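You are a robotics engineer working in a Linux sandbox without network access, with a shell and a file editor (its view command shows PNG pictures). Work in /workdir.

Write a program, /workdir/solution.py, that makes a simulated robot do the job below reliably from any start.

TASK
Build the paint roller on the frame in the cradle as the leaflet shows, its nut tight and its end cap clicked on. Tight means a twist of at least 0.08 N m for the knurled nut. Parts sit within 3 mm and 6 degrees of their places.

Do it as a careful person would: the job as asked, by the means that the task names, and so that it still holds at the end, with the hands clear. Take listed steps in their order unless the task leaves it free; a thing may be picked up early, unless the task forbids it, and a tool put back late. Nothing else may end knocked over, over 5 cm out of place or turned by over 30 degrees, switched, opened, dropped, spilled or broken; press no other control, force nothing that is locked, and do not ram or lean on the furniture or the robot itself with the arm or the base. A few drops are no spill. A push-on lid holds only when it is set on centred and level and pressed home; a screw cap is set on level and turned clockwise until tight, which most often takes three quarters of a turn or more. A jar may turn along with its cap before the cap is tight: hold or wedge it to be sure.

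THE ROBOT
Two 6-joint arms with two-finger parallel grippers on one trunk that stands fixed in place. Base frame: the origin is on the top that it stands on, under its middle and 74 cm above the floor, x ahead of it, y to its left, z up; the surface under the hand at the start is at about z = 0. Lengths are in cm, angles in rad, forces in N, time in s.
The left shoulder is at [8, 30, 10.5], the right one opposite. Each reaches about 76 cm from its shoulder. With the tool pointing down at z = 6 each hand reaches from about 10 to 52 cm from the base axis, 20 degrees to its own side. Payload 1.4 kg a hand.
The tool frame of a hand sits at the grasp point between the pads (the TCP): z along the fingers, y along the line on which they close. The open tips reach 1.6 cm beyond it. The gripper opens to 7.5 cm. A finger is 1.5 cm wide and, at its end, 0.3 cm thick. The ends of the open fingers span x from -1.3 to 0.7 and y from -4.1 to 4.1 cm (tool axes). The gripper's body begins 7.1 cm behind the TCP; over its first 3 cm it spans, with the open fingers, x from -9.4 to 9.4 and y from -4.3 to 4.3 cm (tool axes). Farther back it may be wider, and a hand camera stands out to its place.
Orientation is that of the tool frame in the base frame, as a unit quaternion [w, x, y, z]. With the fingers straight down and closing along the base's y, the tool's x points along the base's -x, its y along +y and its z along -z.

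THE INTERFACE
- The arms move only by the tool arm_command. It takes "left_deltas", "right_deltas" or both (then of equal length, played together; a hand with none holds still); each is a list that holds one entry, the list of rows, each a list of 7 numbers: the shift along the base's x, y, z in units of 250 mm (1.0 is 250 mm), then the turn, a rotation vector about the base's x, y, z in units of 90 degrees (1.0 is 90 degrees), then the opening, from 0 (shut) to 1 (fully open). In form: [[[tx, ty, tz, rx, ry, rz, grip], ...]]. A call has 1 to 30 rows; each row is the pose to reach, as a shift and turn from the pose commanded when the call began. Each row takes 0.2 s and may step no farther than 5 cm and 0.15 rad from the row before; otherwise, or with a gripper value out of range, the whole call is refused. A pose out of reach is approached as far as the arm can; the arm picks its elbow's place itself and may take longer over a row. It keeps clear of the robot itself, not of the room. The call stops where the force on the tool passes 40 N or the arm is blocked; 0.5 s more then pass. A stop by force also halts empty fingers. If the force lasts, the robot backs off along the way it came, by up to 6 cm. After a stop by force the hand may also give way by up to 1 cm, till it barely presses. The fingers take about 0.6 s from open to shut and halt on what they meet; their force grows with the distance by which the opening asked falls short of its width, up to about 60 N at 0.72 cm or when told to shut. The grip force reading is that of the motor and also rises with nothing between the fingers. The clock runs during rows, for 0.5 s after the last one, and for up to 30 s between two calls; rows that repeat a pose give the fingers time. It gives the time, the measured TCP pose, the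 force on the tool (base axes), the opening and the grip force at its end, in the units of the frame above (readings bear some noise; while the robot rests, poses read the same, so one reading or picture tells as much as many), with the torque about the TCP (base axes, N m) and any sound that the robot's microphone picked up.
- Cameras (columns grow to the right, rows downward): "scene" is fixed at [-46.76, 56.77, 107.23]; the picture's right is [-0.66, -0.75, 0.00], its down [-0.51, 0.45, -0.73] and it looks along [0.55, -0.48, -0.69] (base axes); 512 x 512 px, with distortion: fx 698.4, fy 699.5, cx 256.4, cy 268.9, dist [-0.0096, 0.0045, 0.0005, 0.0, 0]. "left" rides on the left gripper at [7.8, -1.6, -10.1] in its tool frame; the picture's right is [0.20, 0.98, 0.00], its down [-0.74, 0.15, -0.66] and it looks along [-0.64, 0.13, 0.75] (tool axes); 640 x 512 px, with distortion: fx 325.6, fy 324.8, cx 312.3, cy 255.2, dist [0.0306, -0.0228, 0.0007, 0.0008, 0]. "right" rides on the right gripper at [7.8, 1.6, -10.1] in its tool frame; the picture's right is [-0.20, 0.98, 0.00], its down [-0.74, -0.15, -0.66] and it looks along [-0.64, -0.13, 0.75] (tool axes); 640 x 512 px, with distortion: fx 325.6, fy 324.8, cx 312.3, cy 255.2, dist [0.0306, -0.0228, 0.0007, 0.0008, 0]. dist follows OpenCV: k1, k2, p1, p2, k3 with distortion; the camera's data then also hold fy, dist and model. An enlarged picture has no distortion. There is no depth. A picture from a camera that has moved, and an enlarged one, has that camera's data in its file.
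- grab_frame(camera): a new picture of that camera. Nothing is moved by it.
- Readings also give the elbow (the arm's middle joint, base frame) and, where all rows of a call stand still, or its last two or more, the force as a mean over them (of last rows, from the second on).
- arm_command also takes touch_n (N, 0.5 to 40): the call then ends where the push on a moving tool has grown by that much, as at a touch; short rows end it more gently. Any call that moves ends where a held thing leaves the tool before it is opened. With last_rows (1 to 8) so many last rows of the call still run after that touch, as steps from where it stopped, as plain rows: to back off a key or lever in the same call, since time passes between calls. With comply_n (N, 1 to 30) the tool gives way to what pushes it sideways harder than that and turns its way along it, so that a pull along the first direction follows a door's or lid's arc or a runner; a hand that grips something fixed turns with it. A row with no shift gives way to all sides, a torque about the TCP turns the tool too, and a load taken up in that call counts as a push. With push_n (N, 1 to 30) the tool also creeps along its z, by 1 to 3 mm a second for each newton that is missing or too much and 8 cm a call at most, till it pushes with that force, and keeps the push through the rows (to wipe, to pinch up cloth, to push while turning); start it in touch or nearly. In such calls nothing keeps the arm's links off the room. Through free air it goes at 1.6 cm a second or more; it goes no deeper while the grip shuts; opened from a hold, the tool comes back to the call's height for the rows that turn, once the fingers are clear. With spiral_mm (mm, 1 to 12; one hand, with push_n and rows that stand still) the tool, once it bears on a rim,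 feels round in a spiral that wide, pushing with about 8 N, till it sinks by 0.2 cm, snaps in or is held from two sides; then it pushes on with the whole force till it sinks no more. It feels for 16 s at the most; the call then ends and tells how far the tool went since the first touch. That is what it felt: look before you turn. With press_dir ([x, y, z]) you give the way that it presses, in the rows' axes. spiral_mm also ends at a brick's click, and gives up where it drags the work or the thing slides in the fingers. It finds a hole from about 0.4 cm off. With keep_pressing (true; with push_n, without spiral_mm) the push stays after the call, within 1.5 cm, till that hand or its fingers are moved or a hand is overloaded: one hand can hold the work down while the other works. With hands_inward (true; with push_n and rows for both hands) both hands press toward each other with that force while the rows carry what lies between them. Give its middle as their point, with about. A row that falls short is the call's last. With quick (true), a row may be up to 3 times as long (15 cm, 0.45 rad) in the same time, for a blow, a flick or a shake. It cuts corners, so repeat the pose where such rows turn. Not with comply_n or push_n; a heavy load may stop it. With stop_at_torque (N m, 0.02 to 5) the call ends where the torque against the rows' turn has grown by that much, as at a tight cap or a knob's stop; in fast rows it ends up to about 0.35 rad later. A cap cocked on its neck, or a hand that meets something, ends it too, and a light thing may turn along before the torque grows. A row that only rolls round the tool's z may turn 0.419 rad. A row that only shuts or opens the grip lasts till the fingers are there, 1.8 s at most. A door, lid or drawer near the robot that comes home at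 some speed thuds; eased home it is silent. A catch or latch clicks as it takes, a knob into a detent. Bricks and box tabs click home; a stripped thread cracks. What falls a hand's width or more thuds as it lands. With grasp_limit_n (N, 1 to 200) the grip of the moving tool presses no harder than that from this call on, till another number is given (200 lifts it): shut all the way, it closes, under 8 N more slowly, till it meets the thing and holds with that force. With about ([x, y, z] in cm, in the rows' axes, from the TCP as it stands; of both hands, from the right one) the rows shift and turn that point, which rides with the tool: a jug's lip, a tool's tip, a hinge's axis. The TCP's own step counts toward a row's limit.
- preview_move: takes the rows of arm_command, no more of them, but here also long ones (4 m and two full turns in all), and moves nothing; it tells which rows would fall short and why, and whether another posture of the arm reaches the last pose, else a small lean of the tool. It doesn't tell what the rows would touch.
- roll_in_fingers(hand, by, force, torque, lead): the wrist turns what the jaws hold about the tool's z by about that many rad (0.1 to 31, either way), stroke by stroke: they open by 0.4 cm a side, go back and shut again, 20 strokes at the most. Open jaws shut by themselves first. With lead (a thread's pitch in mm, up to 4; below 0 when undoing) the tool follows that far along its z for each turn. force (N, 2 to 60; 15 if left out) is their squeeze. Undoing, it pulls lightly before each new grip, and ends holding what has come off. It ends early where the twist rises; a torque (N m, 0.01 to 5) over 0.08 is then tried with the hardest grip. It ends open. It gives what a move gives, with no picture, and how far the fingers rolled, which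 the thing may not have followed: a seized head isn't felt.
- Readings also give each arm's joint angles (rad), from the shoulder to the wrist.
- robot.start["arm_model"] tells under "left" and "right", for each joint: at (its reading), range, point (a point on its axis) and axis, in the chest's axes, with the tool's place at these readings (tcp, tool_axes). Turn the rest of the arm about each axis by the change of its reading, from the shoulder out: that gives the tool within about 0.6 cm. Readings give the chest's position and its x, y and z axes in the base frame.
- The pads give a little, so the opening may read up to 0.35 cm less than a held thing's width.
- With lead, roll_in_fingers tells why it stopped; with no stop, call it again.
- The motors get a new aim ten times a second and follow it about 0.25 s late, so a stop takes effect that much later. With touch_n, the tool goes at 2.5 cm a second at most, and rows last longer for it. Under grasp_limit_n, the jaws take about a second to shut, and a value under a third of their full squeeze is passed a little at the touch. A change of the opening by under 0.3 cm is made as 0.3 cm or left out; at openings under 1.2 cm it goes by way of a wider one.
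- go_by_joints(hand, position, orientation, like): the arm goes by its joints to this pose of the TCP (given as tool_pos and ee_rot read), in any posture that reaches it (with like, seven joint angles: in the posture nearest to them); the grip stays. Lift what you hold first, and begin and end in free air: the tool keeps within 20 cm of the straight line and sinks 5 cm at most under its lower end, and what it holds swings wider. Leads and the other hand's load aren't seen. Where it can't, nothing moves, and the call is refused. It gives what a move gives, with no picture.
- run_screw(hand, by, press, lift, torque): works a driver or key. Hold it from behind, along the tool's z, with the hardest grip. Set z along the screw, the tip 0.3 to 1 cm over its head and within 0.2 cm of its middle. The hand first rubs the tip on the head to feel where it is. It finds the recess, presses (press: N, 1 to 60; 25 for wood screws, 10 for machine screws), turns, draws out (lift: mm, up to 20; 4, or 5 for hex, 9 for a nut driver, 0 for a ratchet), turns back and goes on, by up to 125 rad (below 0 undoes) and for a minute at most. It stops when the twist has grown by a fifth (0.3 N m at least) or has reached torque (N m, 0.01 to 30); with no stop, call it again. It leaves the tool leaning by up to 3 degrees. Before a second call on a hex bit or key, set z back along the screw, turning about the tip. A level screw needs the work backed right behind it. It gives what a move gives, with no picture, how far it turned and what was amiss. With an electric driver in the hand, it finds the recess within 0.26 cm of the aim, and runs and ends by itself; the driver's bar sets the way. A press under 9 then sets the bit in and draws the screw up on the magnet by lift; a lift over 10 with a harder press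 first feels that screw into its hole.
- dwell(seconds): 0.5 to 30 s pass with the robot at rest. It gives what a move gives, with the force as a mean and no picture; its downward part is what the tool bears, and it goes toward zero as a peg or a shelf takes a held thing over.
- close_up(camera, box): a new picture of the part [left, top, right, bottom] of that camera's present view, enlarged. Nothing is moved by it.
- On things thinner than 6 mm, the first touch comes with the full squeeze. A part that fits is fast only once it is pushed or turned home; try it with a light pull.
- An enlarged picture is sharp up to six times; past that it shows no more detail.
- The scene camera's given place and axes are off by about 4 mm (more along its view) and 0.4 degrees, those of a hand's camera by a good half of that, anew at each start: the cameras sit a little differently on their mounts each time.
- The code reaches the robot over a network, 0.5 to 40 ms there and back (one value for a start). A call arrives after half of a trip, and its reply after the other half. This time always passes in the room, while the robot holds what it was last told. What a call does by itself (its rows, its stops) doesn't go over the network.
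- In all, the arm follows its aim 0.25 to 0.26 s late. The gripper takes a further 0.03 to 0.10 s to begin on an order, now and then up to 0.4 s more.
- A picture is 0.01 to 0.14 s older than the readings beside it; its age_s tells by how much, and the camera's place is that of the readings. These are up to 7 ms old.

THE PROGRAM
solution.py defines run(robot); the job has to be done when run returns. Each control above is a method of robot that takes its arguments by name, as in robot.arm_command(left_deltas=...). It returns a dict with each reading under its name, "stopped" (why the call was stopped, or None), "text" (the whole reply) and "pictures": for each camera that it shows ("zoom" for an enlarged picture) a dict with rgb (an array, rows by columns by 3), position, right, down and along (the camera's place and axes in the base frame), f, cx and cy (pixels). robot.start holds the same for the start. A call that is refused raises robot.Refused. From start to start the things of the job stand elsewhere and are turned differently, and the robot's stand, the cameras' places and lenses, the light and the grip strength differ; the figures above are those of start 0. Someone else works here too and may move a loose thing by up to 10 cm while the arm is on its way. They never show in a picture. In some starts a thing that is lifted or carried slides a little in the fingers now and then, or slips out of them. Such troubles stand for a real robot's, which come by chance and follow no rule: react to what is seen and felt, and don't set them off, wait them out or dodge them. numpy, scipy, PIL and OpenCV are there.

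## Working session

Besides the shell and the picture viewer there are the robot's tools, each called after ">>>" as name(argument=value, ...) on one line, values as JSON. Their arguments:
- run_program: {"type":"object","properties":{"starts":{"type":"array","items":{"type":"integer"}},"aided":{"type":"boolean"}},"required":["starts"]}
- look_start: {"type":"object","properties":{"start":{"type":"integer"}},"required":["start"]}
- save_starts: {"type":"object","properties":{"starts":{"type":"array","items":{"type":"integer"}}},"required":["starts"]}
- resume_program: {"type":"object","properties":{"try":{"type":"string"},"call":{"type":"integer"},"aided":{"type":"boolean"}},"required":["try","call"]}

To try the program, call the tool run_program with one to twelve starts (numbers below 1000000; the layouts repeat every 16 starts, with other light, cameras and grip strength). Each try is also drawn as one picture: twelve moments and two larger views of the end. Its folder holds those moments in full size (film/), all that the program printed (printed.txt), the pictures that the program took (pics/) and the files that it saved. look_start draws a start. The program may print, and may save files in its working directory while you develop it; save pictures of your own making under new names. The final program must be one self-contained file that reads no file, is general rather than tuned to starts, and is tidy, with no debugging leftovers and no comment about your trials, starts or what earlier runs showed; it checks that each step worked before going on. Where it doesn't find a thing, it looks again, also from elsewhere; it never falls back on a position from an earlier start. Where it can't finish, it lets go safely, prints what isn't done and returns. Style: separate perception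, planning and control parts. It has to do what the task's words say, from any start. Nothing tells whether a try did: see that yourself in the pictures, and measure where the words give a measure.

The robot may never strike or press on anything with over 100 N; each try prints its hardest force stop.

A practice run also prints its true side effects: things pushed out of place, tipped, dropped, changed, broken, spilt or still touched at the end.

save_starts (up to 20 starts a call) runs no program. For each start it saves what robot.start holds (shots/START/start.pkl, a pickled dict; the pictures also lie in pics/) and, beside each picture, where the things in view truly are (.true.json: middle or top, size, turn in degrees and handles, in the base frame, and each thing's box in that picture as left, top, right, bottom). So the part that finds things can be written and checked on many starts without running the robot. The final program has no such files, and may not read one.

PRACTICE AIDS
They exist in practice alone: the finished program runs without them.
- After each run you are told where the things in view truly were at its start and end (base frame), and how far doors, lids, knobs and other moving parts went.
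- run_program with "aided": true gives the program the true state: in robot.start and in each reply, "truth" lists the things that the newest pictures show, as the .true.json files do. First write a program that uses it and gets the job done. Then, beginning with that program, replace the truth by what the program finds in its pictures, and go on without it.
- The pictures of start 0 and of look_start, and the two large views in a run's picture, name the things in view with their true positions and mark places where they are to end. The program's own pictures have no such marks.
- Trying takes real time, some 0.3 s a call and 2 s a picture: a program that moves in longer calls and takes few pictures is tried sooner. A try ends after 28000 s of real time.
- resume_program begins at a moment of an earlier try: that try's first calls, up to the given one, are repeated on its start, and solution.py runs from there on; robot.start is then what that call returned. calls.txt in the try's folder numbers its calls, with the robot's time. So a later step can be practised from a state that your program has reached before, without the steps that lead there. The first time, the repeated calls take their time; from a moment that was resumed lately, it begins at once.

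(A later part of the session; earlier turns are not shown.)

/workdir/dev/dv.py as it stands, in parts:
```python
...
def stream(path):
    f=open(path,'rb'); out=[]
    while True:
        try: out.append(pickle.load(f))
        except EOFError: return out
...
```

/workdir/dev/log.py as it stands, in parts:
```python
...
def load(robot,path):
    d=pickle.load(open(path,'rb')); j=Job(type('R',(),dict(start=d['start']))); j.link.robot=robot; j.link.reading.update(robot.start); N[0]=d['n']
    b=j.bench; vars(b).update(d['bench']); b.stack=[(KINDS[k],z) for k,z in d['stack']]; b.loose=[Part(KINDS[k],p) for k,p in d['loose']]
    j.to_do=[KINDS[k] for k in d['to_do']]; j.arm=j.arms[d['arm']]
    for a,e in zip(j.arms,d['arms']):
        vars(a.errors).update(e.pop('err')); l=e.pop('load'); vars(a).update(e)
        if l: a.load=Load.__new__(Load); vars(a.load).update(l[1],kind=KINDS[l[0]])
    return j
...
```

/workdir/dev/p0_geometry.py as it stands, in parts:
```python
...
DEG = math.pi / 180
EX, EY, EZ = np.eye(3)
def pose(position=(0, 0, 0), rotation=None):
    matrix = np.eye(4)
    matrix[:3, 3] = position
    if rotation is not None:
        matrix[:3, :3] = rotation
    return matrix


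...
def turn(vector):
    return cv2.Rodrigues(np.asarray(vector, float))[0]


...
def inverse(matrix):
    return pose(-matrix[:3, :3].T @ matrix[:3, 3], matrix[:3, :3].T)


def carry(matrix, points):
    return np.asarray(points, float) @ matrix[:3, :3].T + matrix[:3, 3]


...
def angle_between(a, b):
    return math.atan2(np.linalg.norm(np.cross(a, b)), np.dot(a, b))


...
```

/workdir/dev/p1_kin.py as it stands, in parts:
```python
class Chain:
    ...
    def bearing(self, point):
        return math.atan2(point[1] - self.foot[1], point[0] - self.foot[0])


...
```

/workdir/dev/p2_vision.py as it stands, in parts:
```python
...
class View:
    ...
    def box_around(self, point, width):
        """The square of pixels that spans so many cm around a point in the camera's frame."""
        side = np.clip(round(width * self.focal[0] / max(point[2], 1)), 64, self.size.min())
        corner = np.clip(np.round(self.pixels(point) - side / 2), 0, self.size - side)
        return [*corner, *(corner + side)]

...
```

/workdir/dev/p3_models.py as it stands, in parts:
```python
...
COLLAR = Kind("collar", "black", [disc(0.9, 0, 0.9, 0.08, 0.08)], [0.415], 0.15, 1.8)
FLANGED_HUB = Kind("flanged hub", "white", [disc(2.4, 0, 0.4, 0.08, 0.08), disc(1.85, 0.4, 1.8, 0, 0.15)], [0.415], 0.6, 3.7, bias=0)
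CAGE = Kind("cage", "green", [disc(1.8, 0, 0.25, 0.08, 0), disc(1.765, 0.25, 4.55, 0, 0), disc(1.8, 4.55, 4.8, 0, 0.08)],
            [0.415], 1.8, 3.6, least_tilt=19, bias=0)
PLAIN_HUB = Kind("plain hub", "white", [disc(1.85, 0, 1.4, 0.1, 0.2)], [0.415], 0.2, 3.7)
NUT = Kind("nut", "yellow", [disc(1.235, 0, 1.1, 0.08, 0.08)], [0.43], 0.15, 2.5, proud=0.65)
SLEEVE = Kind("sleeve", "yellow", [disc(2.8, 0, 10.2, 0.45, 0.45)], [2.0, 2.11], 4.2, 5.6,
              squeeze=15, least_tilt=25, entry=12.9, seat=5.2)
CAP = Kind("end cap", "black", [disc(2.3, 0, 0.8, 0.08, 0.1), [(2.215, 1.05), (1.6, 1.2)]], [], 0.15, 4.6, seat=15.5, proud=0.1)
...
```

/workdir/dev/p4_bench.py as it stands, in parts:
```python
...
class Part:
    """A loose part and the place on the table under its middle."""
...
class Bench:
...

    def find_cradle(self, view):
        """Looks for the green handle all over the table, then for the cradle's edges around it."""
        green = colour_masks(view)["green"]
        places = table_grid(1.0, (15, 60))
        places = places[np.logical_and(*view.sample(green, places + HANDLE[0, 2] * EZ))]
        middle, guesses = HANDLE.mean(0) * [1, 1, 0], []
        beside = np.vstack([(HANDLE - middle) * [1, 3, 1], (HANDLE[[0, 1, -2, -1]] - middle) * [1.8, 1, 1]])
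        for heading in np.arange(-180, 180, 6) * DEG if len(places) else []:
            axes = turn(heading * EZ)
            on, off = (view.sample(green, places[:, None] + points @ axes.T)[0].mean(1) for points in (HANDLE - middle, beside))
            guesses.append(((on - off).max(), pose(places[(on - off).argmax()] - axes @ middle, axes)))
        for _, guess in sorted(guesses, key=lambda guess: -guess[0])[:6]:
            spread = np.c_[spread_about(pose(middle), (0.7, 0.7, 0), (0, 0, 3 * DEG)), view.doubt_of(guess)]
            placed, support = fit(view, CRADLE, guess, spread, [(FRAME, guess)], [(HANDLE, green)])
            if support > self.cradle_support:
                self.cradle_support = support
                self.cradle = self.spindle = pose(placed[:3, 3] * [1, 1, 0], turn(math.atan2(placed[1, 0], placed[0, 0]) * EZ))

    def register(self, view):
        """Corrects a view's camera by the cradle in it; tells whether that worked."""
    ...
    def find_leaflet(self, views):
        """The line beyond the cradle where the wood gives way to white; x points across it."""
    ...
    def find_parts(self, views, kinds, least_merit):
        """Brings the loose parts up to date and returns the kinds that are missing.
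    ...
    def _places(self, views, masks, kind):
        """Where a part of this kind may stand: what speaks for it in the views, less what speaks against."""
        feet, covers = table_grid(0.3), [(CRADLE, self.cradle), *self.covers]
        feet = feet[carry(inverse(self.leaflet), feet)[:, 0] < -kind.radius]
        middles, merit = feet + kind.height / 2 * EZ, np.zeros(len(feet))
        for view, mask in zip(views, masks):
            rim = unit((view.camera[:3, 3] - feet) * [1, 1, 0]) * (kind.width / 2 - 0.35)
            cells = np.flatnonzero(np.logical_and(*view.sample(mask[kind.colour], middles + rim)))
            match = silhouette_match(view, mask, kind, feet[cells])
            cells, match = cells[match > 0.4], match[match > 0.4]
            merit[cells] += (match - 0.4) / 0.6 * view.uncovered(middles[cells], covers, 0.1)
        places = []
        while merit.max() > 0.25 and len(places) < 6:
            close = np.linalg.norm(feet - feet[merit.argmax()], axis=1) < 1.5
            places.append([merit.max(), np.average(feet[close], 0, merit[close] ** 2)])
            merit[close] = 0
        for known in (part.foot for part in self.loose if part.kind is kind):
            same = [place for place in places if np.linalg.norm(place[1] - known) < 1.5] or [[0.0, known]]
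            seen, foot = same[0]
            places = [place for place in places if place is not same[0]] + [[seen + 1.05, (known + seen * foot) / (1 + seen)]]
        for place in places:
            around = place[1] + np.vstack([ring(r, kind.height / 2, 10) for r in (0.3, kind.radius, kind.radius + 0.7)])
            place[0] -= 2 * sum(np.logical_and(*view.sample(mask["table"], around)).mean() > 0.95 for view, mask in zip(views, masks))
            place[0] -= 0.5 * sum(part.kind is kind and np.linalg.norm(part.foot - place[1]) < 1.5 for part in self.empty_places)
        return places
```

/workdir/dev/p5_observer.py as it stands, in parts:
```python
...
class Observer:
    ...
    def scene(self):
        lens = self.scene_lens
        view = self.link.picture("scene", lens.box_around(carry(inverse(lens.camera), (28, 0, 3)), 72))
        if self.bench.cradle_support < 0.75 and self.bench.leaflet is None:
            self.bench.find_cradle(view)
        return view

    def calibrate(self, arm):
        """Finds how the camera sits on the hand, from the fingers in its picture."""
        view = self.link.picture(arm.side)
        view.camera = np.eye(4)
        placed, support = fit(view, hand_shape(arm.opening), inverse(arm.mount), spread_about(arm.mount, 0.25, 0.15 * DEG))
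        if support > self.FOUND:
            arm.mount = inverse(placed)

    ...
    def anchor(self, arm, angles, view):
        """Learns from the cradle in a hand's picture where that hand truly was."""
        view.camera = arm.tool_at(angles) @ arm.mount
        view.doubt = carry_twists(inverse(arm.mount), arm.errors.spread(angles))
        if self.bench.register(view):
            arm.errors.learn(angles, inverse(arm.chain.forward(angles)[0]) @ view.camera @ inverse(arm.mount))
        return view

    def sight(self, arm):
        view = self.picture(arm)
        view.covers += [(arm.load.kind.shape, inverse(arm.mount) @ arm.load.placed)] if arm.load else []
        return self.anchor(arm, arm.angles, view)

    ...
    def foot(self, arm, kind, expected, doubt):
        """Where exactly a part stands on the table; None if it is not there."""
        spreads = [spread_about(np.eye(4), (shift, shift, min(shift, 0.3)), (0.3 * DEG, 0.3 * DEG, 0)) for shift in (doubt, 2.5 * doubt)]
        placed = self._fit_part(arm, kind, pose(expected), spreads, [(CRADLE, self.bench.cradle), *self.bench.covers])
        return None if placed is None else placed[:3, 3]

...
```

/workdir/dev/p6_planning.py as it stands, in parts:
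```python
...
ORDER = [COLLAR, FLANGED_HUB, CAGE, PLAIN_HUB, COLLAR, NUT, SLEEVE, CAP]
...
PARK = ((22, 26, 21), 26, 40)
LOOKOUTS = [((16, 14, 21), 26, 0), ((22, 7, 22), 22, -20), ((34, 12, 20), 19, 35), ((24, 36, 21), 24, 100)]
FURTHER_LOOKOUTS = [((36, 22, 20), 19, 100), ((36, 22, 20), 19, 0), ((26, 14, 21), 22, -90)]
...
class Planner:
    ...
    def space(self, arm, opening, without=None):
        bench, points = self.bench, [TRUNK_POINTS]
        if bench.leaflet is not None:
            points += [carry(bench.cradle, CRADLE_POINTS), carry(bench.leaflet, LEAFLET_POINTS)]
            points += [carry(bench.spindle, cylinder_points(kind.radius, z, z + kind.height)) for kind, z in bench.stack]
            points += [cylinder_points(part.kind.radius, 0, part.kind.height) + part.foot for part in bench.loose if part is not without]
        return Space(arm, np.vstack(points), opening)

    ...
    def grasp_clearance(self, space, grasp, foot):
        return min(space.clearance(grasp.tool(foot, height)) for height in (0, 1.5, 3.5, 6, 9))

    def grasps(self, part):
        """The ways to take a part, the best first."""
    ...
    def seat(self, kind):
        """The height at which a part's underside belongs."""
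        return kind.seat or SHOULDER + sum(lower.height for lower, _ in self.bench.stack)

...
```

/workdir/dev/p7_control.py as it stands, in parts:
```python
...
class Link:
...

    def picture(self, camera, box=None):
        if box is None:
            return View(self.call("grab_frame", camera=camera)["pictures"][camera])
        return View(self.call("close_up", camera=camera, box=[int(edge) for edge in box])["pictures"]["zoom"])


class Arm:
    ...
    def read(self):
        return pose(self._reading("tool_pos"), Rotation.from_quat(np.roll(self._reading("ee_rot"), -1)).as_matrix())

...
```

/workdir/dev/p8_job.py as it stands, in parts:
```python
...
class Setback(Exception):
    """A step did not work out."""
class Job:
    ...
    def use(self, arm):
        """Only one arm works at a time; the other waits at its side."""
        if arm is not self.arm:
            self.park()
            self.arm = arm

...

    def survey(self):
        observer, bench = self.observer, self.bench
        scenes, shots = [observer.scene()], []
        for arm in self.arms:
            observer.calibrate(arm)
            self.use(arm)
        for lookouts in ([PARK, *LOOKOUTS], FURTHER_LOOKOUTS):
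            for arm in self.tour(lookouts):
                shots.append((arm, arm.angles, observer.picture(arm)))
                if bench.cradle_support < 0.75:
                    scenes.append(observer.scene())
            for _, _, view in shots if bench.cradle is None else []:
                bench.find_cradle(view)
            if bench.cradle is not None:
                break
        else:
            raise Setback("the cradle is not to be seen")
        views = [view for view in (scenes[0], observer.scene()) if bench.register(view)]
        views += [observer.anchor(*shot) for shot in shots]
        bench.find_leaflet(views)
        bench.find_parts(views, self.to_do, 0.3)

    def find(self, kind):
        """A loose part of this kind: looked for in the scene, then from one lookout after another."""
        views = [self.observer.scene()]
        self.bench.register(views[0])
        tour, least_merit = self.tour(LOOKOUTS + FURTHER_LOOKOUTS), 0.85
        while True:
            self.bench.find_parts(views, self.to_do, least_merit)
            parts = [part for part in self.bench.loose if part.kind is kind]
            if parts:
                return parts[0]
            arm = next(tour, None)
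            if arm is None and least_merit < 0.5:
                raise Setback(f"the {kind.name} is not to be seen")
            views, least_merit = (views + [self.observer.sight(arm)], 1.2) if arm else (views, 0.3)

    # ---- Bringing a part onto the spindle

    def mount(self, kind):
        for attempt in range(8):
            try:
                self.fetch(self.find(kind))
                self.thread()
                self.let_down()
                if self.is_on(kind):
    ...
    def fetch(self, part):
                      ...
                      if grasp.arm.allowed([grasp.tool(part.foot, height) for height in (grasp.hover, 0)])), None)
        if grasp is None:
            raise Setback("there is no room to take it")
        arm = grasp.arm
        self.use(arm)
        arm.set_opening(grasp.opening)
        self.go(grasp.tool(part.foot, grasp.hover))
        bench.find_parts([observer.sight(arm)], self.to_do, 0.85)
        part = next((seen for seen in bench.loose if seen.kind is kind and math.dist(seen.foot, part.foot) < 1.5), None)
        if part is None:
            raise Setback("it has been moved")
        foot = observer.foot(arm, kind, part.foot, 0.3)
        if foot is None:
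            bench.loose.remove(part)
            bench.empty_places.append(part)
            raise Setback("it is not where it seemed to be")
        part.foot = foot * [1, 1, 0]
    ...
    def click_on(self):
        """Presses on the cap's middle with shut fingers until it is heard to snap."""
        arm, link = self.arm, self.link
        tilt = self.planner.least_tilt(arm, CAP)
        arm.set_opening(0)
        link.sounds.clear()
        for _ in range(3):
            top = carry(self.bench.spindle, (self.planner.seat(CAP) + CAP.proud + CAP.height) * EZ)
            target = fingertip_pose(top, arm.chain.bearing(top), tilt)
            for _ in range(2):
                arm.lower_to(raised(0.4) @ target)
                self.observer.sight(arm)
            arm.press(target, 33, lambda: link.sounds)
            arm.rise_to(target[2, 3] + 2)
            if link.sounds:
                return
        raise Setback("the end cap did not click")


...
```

```bash
cd /workdir; python3 - <<'E'
def sub(f,*pairs):
    s=open(f).read()
    for a,b in pairs:
        assert a in s,(f,a); s=s.replace(a,b)
    open(f,'w').write(s)
sub('dev/p5_observer.py',('''        view = self.link.picture("scene", lens.box_around(carry(inverse(lens.camera), (28, 0, 3)), 72))
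        if self.bench.cradle_support < 0.75 and self.bench.leaflet is None:
            self.bench.find_cradle(view)
        return view
''','''        view = self.link.picture("scene", lens.box_around(carry(inverse(lens.camera), (28, 0, 3)), 72))
        if self.bench.cradle is not None:
            self.bench.register(view)
        return view
'''))
s=open('dev/p8_job.py').read()
a=s.index("    def survey(self):"); b=s.index("    # ---- Bringing a part")
s=s[:a]+'''    def survey(self):
        """Finds the cradle, best by the scene camera, and then all the rest as it lies to that."""
        observer, bench = self.observer, self.bench
        first, shots = observer.scene(), []
        bench.find_cradle(first)
        for arm in self.arms:
            observer.calibrate(arm)
            self.use(arm)
        for lookouts in ([PARK, *LOOKOUTS], FURTHER_LOOKOUTS):
            for arm in self.tour(lookouts):
                shots.append((arm, arm.angles, observer.picture(arm)))
                if bench.cradle is None:
                    bench.find_cradle(observer.scene())
            for _, _, view in shots if bench.cradle is None else []:
                bench.find_cradle(view)
            if bench.cradle is not None:
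                break
        else:
            raise Setback("the cradle is not to be seen")
        bench.register(first)
        views = [first, observer.scene(), *(observer.anchor(*shot) for shot in shots)]
        bench.find_leaflet(views)
        bench.find_parts(views, self.to_do, 0.3)

    def find(self, kind):
        """A loose part of this kind: looked for in the scene, then from one lookout after another."""
        views = [self.observer.scene()]
        tour = self.tour(LOOKOUTS + FURTHER_LOOKOUTS)
        while kind in self.bench.find_parts(views, self.to_do, 0.85) and not self.bench.loose_of(kind):
            arm = next(tour, None)
            if arm is None:
                self.bench.find_parts(views, self.to_do, 0.3)
                break
            views.append(self.observer.sight(arm))
        if not self.bench.loose_of(kind):
            raise Setback("it is not to be seen")
        return self.bench.loose_of(kind)[0]

'''+s[b:]
open('dev/p8_job.py','w').write(s)
sub('dev/p8_job.py',('next((seen for seen in bench.loose if seen.kind is kind and math.dist','next((seen for seen in bench.loose_of(kind) if math.dist'),
('''        link.sounds.clear()
''',''),('lambda: link.sounds)','lambda: link.heard("snap"))'),('if link.sounds:','if link.heard("snap"):'))
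sub('dev/p7_control.py',('''    def picture(self, camera, box=None):''','''    def heard(self, word):
        return any(word in sound for sound in self.sounds)

    def picture(self, camera, box=None):'''))
sub('dev/p4_bench.py',('''    def find_cradle(self, view):''','''    def loose_of(self, kind):
        return [part for part in self.loose if part.kind is kind]

    def find_cradle(self, view):'''),('for known in (part.foot for part in self.loose if part.kind is kind):','for known in (part.foot for part in self.loose_of(kind)):'))
E
cat > dev/sub.py <<'E'
def sub(f,*pairs):
    f='/workdir/dev/'+f; s=open(f).read()
    for a,b in pairs:
        assert s.count(a)==1,(f,s.count(a),a); s=s.replace(a,b)
    open(f,'w').write(s)
def between(f,a,b,new):
    f='/workdir/dev/'+f; s=open(f).read(); i=s.index(a); j=s.index(b,i) if b else len(s)
    open(f,'w').write(s[:i]+new+s[j:])
E
cat > dev/m7.py <<'E'
# offline: grasp plans for all layouts
import sys; sys.path.insert(0,'/workdir/dev')
from dv import *
L=load('p0','p1','p2','p3','p4','p5','p6','p7','p8'); globals().update(L)
NAMES={'spindle collar':COLLAR,'flanged roller hub':FLANGED_HUB,'roller cage':CAGE,'plain roller hub':PLAIN_HUB,'knurled nut':NUT,'roller sleeve':SLEEVE,'roller end cap':CAP}
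for s in range(16):
    st=pickle.load(open(f'/workdir/shots/{s}/start.pkl','rb')); T={}
    for f in glob.glob(f'/workdir/shots/{s}/pics/*.true.json'):
        d=json.load(open(f)); d=d if isinstance(d,list) else d.get('things',d)
        for t in d: T[(t['name'],tuple(t['centre']))]=t
    j=Job(type('R',(),dict(start=st))); b=j.bench; T=list(T.values())
    fr=[t for t in T if 'frame' in t['name']][0]; lf=[t for t in T if 'leaf' in t['name']][0]
    b.cradle=b.spindle=pose([fr['centre'][0]-11.2,1,0]); b.leaflet=pose([*lf['centre'][:2],0],turn((lf['yaw']+90)*DEG*EZ))@pose(-9.6*EX)
    b.loose=[Part(NAMES[t['name']],np.array([*t['centre'][:2],0])) for t in T if t['name'] in NAMES]; o=[]; t0=time.time()
    for k in ORDER:
        if not b.loose_of(k): continue
        p=b.loose_of(k)[0]; g=j.planner.grasps(p)
        if g:
            g=g[0]; c=j.planner.grasp_clearance(j.planner.space(g.arm,g.opening,p),g,p.foot); aside=(g.heading-g.arm.chain.bearing(p.foot))/DEG; tilt=angle_between(g.placed[:3,2],-EZ)/DEG
            if c<1.5 or abs(aside)>45 or tilt>k.least_tilt+.1: o.append('%s(%.0f,%.0f) %s c%.1f a%.0f t%.0f'%(k.name[:3],*p.foot[:2],g.arm.side[0],c,aside,tilt))
        else: o.append('NONE %s(%.0f,%.0f)'%(k.name,*p.foot[:2]))
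        b.loose.remove(p); b.stack.append((k,j.planner.seat(k)))
    print(s,'%.0fs'%(time.time()-t0),' | '.join(o))
E
python3 dev/m7.py; python3 dev/build.py log.py
```

```text
0 5s col(20,16) l c1.0 a-75 t16 | cag(9,4) l c1.1 a-75 t24 | col(37,7) r c0.3 a45 t16 | nut(20,10) l c1.6 a60 t16
1 5s col(8,-4) r c0.3 a-15 t16 | cag(25,9) l c1.4 a30 t19 | pla(32,11) l c1.3 a30 t16 | end(10,5) l c0.9 a15 t16
2 6s col(20,-6) r c0.6 a-90 t16 | cag(32,10) l c1.3 a30 t19 | pla(29,-7) r c1.2 a45 t26 | nut(10,-17) r c2.6 a-75 t16 | end(40,-26) r c2.1 a0 t26
3 5s nut(43,-7) r c0.2 a-45 t16
4 5s fla(22,8) l c1.1 a-75 t16
5 5s cag(38,-8) r c1.4 a-30 t19 | pla(42,9) l c0.3 a-60 t26
6 6s cag(26,26) l c1.6 a60 t19 | end(15,5) r c1.5 a0 t16
7 6s 
8 5s pla(46,10) l c0.9 a30 t16 | col(17,3) r c1.0 a60 t16
9 5s col(18,-2) r c2.1 a105 t16 | col(39,-7) l c1.1 a45 t16 | end(9,-6) l c1.1 a90 t16
10 6s col(48,18) l c2.5 a15 t26 | nut(39,-6) r c0.3 a60 t26
11 5s fla(36,17) l c1.3 a15 t21 | cag(10,1) l c0.8 a-90 t24 | col(37,-6) l c0.4 a45 t16
12 6s col(34,-6) l c0.7 a-15 t16
13 5s col(47,15) l c2.2 a-75 t16 | fla(25,19) l c2.4 a-75 t16
14 5s fla(28,20) l c2.5 a60 t16 | nut(17,2) l c1.6 a-90 t16
15 5s cag(33,-8) r c1.4 a45 t19 | pla(39,-7) r c0.5 a60 t26
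1601 lines
```

>>> run_program(starts=[7,0,2,11], aided=true)

```text
start 7: the program ran to its end; ended at 826 s after 463 calls; force stops 0; side effects: none; picture: runs/022_start7/film.png
truly, at the start (base frame, cm): spindle collar middle [38.5, -17.6, 0.5], turned -133.0 degrees; spindle collar middle [40.1, 10.5, 0.5], turned -13.0 degrees; flanged roller hub middle [13.8, 5.9, 0.9], turned -9.0 degrees; roller cage middle [19.9, -11.2, 2.4], turned -117.0 degrees; plain roller hub middle [39.6, -10.9, 0.7], turned -58.0 degrees; roller sleeve middle [17.9, 15.9, 5.1], turned 11.0 degrees; knurled nut middle [28.2, -11.7, 0.6], turned -8.0 degrees; roller end cap middle [29.1, -22.4, 0.6], turned 113.0 degrees; folded teal t-shirt middle [33.7, 42.5, 3.1], turned -89.0 degrees; folded teal t-shirt middle [34.0, 42.9, 1.0], turned -91.0 degrees; roller frame middle [36.2, 1.0, 9.3], turned 0.0 degrees; leaflet middle [63.4, 2.4, 13.3], turned -96.0 degrees
truly, at the end (base frame, cm): flanged roller hub middle [25.0, 1.1, 5.7], turned 6.0 degrees; roller sleeve middle [25.0, 1.1, 10.3], turned -14.0 degrees; knurled nut middle [25.0, 1.3, 14.5], turned 10.0 degrees; roller end cap middle [25.0, 1.3, 16.1], turned 153.0 degrees; folded teal t-shirt middle [33.7, 42.5, 3.1], turned -89.0 degrees; folded teal t-shirt middle [34.0, 42.9, 1.0], turned -91.0 degrees; roller frame middle [36.2, 1.0, 9.3], turned -1.0 degrees
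The paint roller is built.

start 0: the program ran to its end; ended at 63 s after 46 calls; force stops 0; side effects: none; picture: runs/022_start0/film.png
truly, at the start (base frame, cm): spindle collar middle [19.7, 16.4, 0.5], turned 11.0 degrees; spindle collar middle [36.9, 7.0, 0.5], turned 168.0 degrees; flanged roller hub middle [41.7, -11.3, 0.9], turned -9.0 degrees; roller cage middle [9.2, 3.6, 2.4], turned -167.0 degrees; plain roller hub middle [9.5, -8.4, 0.7], turned 111.0 degrees; roller sleeve middle [26.9, 20.6, 5.1], turned -8.0 degrees; knurled nut middle [20.1, 9.8, 0.6], turned -65.0 degrees; roller end cap middle [24.4, -11.2, 0.6], turned -60.0 degrees; folded teal t-shirt middle [33.7, 42.5, 3.1], turned -89.0 degrees; folded teal t-shirt middle [34.0, 42.9, 1.0], turned -91.0 degrees; roller frame middle [36.2, 1.0, 9.3], turned 0.0 degrees; leaflet middle [64.0, 3.4, 13.3], turned -87.0 degrees
truly, at the end (base frame, cm): spindle collar middle [19.7, 16.4, 0.5], turned 11.0 degrees; spindle collar middle [36.9, 7.0, 0.5], turned 168.0 degrees; flanged roller hub middle [41.7, -11.3, 0.9], turned -9.0 degrees; roller cage middle [9.2, 3.6, 2.4], turned -167.0 degrees; plain roller hub middle [9.5, -8.4, 0.7], turned 111.0 degrees; roller sleeve middle [26.9, 20.6, 5.1], turned -8.0 degrees; knurled nut middle [20.1, 9.8, 0.6], turned -65.0 degrees; roller end cap middle [24.4, -11.2, 0.6], turned -60.0 degrees; folded teal t-shirt middle [33.7, 42.5, 3.1], turned -89.0 degrees; folded teal t-shirt middle [34.0, 42.9, 1.0], turned -91.0 degrees; roller frame middle [36.2, 1.0, 9.3], turned 0.0 degrees
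collar: there is no room to take it
collar: there is no room to take it
collar: there is no room to take it
collar: there is no room to take it
collar: there is no room to take it
collar: there is no room to take it
collar: there is no room to take it
collar: there is no room to take it
Stopped: the collar would not go on.
Not done: collar, flanged hub, cage, plain hub, collar, nut, sleeve, end cap

start 2: the program ran to its end; ended at 342 s after 538 calls; force stops 0; side effects: none; picture: runs/022_start2/film.png
truly, at the start (base frame, cm): spindle collar middle [19.5, -6.2, 0.5], turned -13.0 degrees; spindle collar middle [15.6, 21.5, 0.5], turned -89.0 degrees; flanged roller hub middle [37.1, -12.5, 0.9], turned -171.0 degrees; roller cage middle [31.8, 10.2, 2.4], turned -46.0 degrees; plain roller hub middle [28.6, -7.3, 0.7], turned 63.0 degrees; roller sleeve middle [12.0, -5.7, 5.1], turned -65.0 degrees; knurled nut middle [9.8, -16.7, 0.6], turned 90.0 degrees; roller end cap middle [40.1, -25.9, 0.6], turned 158.0 degrees; folded teal t-shirt middle [28.7, 42.5, 3.1], turned -89.0 degrees; folded teal t-shirt middle [29.0, 42.9, 1.0], turned -91.0 degrees; leaflet middle [57.2, 5.7, 13.3], turned -99.0 degrees; roller frame middle [31.2, 1.0, 9.3], turned 0.0 degrees
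truly, at the end (base frame, cm): spindle collar middle [20.0, 1.2, 13.3], turned -143.0 degrees; flanged roller hub middle [20.0, 1.1, 5.7], turned -122.0 degrees; roller cage middle [20.1, 1.1, 9.0], turned -103.0 degrees; plain roller hub middle [20.0, 1.2, 12.1], turned 38.0 degrees; roller sleeve middle [12.0, -5.7, 5.1], turned -65.0 degrees; knurled nut middle [9.8, -16.7, 0.6], turned 90.0 degrees; roller end cap middle [40.1, -25.9, 0.6], turned 158.0 degrees; folded teal t-shirt middle [28.7, 42.5, 3.1], turned -89.0 degrees; folded teal t-shirt middle [29.0, 42.9, 1.0], turned -91.0 degrees; roller frame middle [31.2, 1.0, 9.3], turned 0.0 degrees; leaflet middle [57.2, 5.7, 13.3], turned -99.0 degrees
nut: there is no room to take it
nut: there is no room to take it
nut: there is no room to take it
nut: there is no room to take it
nut: there is no room to take it
nut: there is no room to take it
nut: there is no room to take it
nut: there is no room to take it
Stopped: the nut would not go on.
Not done: nut, sleeve, end cap

start 11: the program ran to its end; ended at 850 s after 444 calls; force stops 0; side effects: none; picture: runs/022_start11/film.png
truly, at the start (base frame, cm): spindle collar middle [23.9, 17.2, 0.5], turned 154.0 degrees; spindle collar middle [36.9, -6.1, 0.5], turned -124.0 degrees; flanged roller hub middle [35.6, 17.4, 0.9], turned -84.0 degrees; roller cage middle [9.7, 0.8, 2.4], turned -134.0 degrees; plain roller hub middle [22.7, -15.8, 0.7], turned -95.0 degrees; roller sleeve middle [45.4, 16.1, 5.1], turned 138.0 degrees; knurled nut middle [30.7, -7.8, 0.6], turned -108.0 degrees; roller end cap middle [43.7, -18.3, 0.6], turned 104.0 degrees; folded teal t-shirt middle [33.7, 42.5, 3.1], turned -89.0 degrees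; folded teal t-shirt middle [34.0, 42.9, 1.0], turned -91.0 degrees; roller frame middle [36.2, 1.0, 9.3], turned 0.0 degrees; leaflet middle [63.1, 5.3, 13.3], turned -86.0 degrees
truly, at the end (base frame, cm): flanged roller hub middle [25.0, 1.1, 5.7], turned -59.0 degrees; roller sleeve middle [24.9, 1.1, 10.3], turned 99.0 degrees; knurled nut middle [24.9, 1.1, 14.5], turned -167.0 degrees; roller end cap middle [24.9, 1.1, 16.1], turned 146.0 degrees; folded teal t-shirt middle [33.7, 42.5, 3.1], turned -89.0 degrees; folded teal t-shirt middle [34.0, 42.9, 1.0], turned -91.0 degrees; roller frame middle [36.2, 1.0, 9.3], turned 0.0 degrees
The paint roller is built.
```

```bash
cd /workdir
grep -v "fit " runs/022_start0/out.txt | head -12 | cut -c1-220; echo; grep -A8 "===== nut" runs/022_start2/out.txt | cut -c1-220; python3 - <<'E'
import sys; sys.path.insert(0,'/workdir/dev')
from dv import *
for s in (0,2):
    seen=set()
    for n,k,r in stream(f'/workdir/runs/022_start{s}/calls.pkl'):
        if n=='preview_move' and r['text'] not in seen and len(seen)<5: seen.add(r['text']); print(s,r['text'][:400])
E
grep -c . runs/022_start*/out.txt; grep -h "!!\|END\|STOP\|SHORT" runs/022_start{7,11}/out.txt | cut -c1-150
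```

```text
4  go left [21.99 26.   20.92] miss 0.08 margin 9.18
6  go right [ 21.92 -26.07  21.01] miss 0.11 margin 9.15
8  go right [ 16.   -14.04  20.95] miss 0.14 margin 12.22
10  go right [22.11 -7.02 21.97] miss 0.12 margin 13.04
12  go right [ 33.82 -11.88  20.37] miss 0.43 margin 12.86
14  go right [ 24.03 -35.9   20.62] miss 0.39 margin 9.79
16  go right [ 22.05 -25.72  21.16] miss 0.33 margin 8.96
18  go left [22.07 25.95 21.1 ] miss 0.13 margin 9.22
20  go left [15.91 14.15 21.04] miss 0.18 margin 11.83
22  go left [22.02  7.02 22.07] miss 0.09 margin 13.14
24  go left [33.94 11.67 20.11] miss 0.35 margin 13.28
26  go left [23.81 35.99 20.75] miss 0.31 margin 9.36

208 ===== nut cpu 74
208 SAVED nut
209    fit cradle 0.31 [ 0.98 -1.57  0.31] [ 0.71  0.43 -0.31]
209 fetch nut [ 10.22 -16.21] [([9.8, -16.7, 0.6], 0)]
210   PREVIEW right hand would fall short: row 1, 2 (row 1: the arm would meet the robot's body; short by 1.1 cm and 0.052 rad; no cle
210  grasp right False aside -76 tilt 16
211   PREVIEW right hand would fall short: row 1, 2 (row 1: the arm would meet the robot's body; short by 2.6 cm and 0.192 rad; no cle
211  grasp right False aside 76 tilt 16
212   PREVIEW right hand would fall short: row 1, 2 (row 1: the arm would meet the robot's body; short by 2.0 cm and 0.105 rad; no cle
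2 every row is in reach
2 left hand would fall short: row 1, 2 (row 1: the arm would meet the robot's body; short by 7.7 cm and 0.175 rad; no clear posture reaches the last pose from here; it does with the tool turned by [0.506, 0.07, 0.122] rad about the base axes)
2 left hand would fall short: row 1, 2 (row 1: the arm would meet the robot's body; short by 7.1 cm and 0.105 rad; no clear posture reaches the last pose from here)
2 left hand would fall short: row 1, 2 (row 1: the arm would meet the robot's body; short by 7.6 cm and 0.227 rad; no clear posture reaches the last pose from here; it does with the tool turned by [0.227, 0.105, 0.052] rad about the base axes)
2 left hand would fall short: row 1, 2 (row 1: the arm would meet the robot's body; short by 6.0 cm and 0.14 rad; no clear posture reaches the last pose from here; it does with the tool turned by [-0.175, 0.471, -0.175] rad about the base axes)
runs/022_start0/out.txt:71
runs/022_start11/out.txt:494
runs/022_start2/out.txt:932
runs/022_start7/out.txt:507
263   STOP stopped in row 4 (right hand): the torque grew by the amount asked; the commanded pose is 
378   STOP stopped in row 13 (right hand): the torque grew by the amount asked; the commanded pose is
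463 END cpu 112
329   STOP stopped in row 24 (left hand): the torque grew by the amount asked; the commanded pose is 
360   STOP stopped in row 12 (left hand): the torque grew by the amount asked; the commanded pose is 
444 END cpu 124
```

View /workdir/runs/022_start11/film.png

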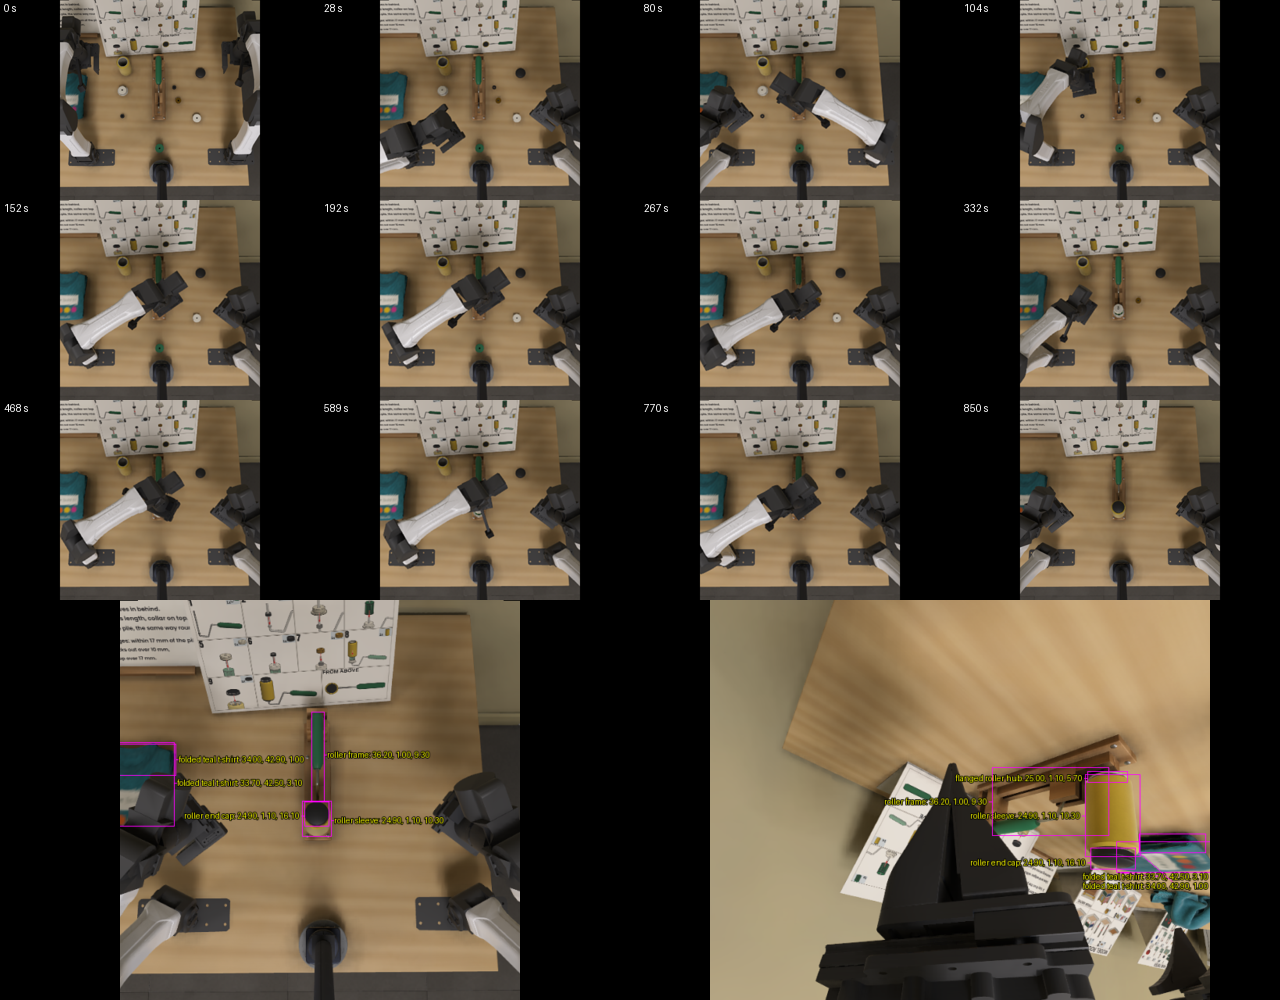

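```bash
cd /workdir; grep  "SURVEY\|fetch" runs/022_start0/out.txt | head -2 | cut -c1-260; grep -B1 "grasp" runs/022_start2/out.txt | grep -v "^--" | sed 's/.*body; short by/   /; s/; no cl.*//' | awk '/grasp/{print $0, p; p=""; next} {p=($0~/cm and/)?$0:""}' | head -60 | cut -c1-100; python3 - <<'E'
import pickle,numpy as np
st=pickle.load(open('/workdir/shots/0/start.pkl','rb')); print(st['arm_model']['left'])
E
```

```text
28 SURVEY [24.82  0.57] 0.85 [54.32  0.26] fla(41.2,-11.9) end(24.2,-11.5) col(36.7,6.4) nut(20.0,9.4) sle(27.0,19.9) col(19.7,15.9) pla(9.3,-8.7) cag(9.1,3.2)
29 fetch collar [36.76  6.4 ] [([19.7, 16.4, 0.5], 0), ([36.9, 7.0, 0.5], 0)]
30  grasp right True aside -90 tilt 16 
61  grasp right True aside -15 tilt 16 
90  grasp left True aside 30 tilt 19 
123  grasp right True aside 46 tilt 26 
176  grasp left False aside 0 tilt 16     7.7 cm and 0.175 rad
177  grasp left False aside -15 tilt 16     7.1 cm and 0.105 rad
178  grasp left False aside 15 tilt 16     7.6 cm and 0.227 rad
179  grasp left False aside -31 tilt 16     6.0 cm and 0.14 rad
180  grasp left True aside 31 tilt 16 
210  grasp right False aside -76 tilt 16     1.1 cm and 0.052 rad
211  grasp right False aside 76 tilt 16     2.6 cm and 0.192 rad
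212  grasp right False aside -91 tilt 16     2.0 cm and 0.105 rad
213  grasp right False aside 91 tilt 16     2.7 cm and 0.244 rad
214  grasp right False aside -61 tilt 16     2.7 cm and 0.0 rad
215  grasp right False aside 0 tilt 21     9.9 cm and 0.209 rad
216  grasp right False aside 106 tilt 16     2.3 cm and 0.227 rad
217  grasp right False aside 0 tilt 26     10.4 cm and 0.244 rad
218  grasp right False aside 0 tilt 16     9.4 cm and 0.209 rad
219  grasp right False aside -76 tilt 21     1.4 cm and 0.052 rad
220  grasp right False aside 76 tilt 21     2.2 cm and 0.175 rad
221  grasp right False aside 61 tilt 16     2.6 cm and 0.157 rad
222  grasp right False aside -92 tilt 21     2.1 cm and 0.105 rad
223  grasp right False aside 92 tilt 21     2.4 cm and 0.209 rad
224  grasp right False aside 16 tilt 26     9.4 cm and 0.314 rad
225  grasp right False aside -106 tilt 16     2.8 cm and 0.175 rad
226  grasp right False aside -61 tilt 21     3.2 cm and 0.017 rad
227  grasp right False aside 15 tilt 21     9.0 cm and 0.279 rad
228  grasp right False aside -16 tilt 26     11.1 cm and 0.175 rad
229  grasp right False aside -77 tilt 26     1.7 cm and 0.07 rad
230  grasp right False aside 77 tilt 26     2.0 cm and 0.157 rad
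231  grasp right False aside 61 tilt 21     2.6 cm and 0.157 rad
232  grasp right False aside -92 tilt 26     2.4 cm and 0.122 rad
233  grasp right False aside 92 tilt 26     2.0 cm and 0.175 rad
234  grasp right False aside -15 tilt 21     10.5 cm and 0.14 rad
235  grasp right False aside -62 tilt 26     0.7 cm and 0.017 rad
236  grasp right False aside 31 tilt 26     6.0 cm and 0.262 rad
237  grasp right False aside 62 tilt 26     2.5 cm and 0.175 rad
238  grasp right False aside -15 tilt 16     9.9 cm and 0.14 rad
239  grasp right False aside 15 tilt 16     8.6 cm and 0.279 rad
240  grasp right False aside 31 tilt 21     6.1 cm and 0.262 rad
241  grasp right False aside -31 tilt 26     11.5 cm and 0.175 rad; anoth
242  grasp right False aside -47 tilt 26     2.2 cm and 0.0 rad
243  grasp right False aside 47 tilt 26     2.5 cm and 0.14 rad
244  grasp right False aside -46 tilt 21     1.1 cm and 0.0 rad
245  grasp right False aside -31 tilt 21     10.7 cm and 0.14 rad; anothe
246  grasp right False aside 46 tilt 21     2.3 cm and 0.122 rad
251  grasp right False aside -76 tilt 16     1.2 cm and 0.052 rad
252  grasp right False aside 76 tilt 16     2.6 cm and 0.192 rad
253  grasp right False aside -91 tilt 16     2.0 cm and 0.105 rad
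254  grasp right False aside 91 tilt 16     2.8 cm and 0.244 rad
255  grasp right False aside -61 tilt 16     2.7 cm and 0.0 rad
256  grasp right False aside 0 tilt 21     9.9 cm and 0.209 rad
257  grasp right False aside 106 tilt 16     2.3 cm and 0.227 rad
258  grasp right False aside 0 tilt 26     10.4 cm and 0.244 rad
259  grasp right False aside -76 tilt 21     1.4 cm and 0.052 rad
260  grasp right False aside 76 tilt 21     2.2 cm and 0.175 rad
261  grasp right False aside 0 tilt 16     9.4 cm and 0.209 rad
262  grasp right False aside 61 tilt 16     2.7 cm and 0.175 rad
263  grasp right False aside -92 tilt 21     2.1 cm and 0.105 rad
264  grasp right False aside 92 tilt 21     2.4 cm and 0.209 rad
{'at': [0.00436, 0.43319, 0.0, 1.27444, 1.42768, 1.56155, 0.01082], 'range': [[-2.58309, 3.01942], [-1.53589, 2.05949], [0.0, 0.0], [0.03491, 3.05433], [-1.53589, 1.53589], [0.03491, 3.10669], [-2.05949, 2.05949]], 'point': [[6.0, 30.0, -4.09], [8.0, 29.99, 0.0], [8.0, 29.99, 0.0], [19.08, 29.94, 23.97], [44.17, 29.83, 26.57], [48.17, 29.81, 19.2], [44.24, 29.8, 15.64]], 'axis': [[0.0, 0.0, -1.0], [0.0044, 1.0, 0.0], [0.0, 0.0, 0.0], [0.0044, 1.0, 0.0], [0.0044, 1.0, 0.0], [1.0, -0.0044, 0.0063], [-0.0063, 0.0092, 0.9999]], 'slides': [False, False, False, False, False, False, False], 'tcp': [39.92, 29.65, 2.51], 'tool_axes': [[-1.0, -0.0064, -0.0062], [-0.0063, 0.9999, -0.0093], [0.0063, -0.0092, -0.9999]]}
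```

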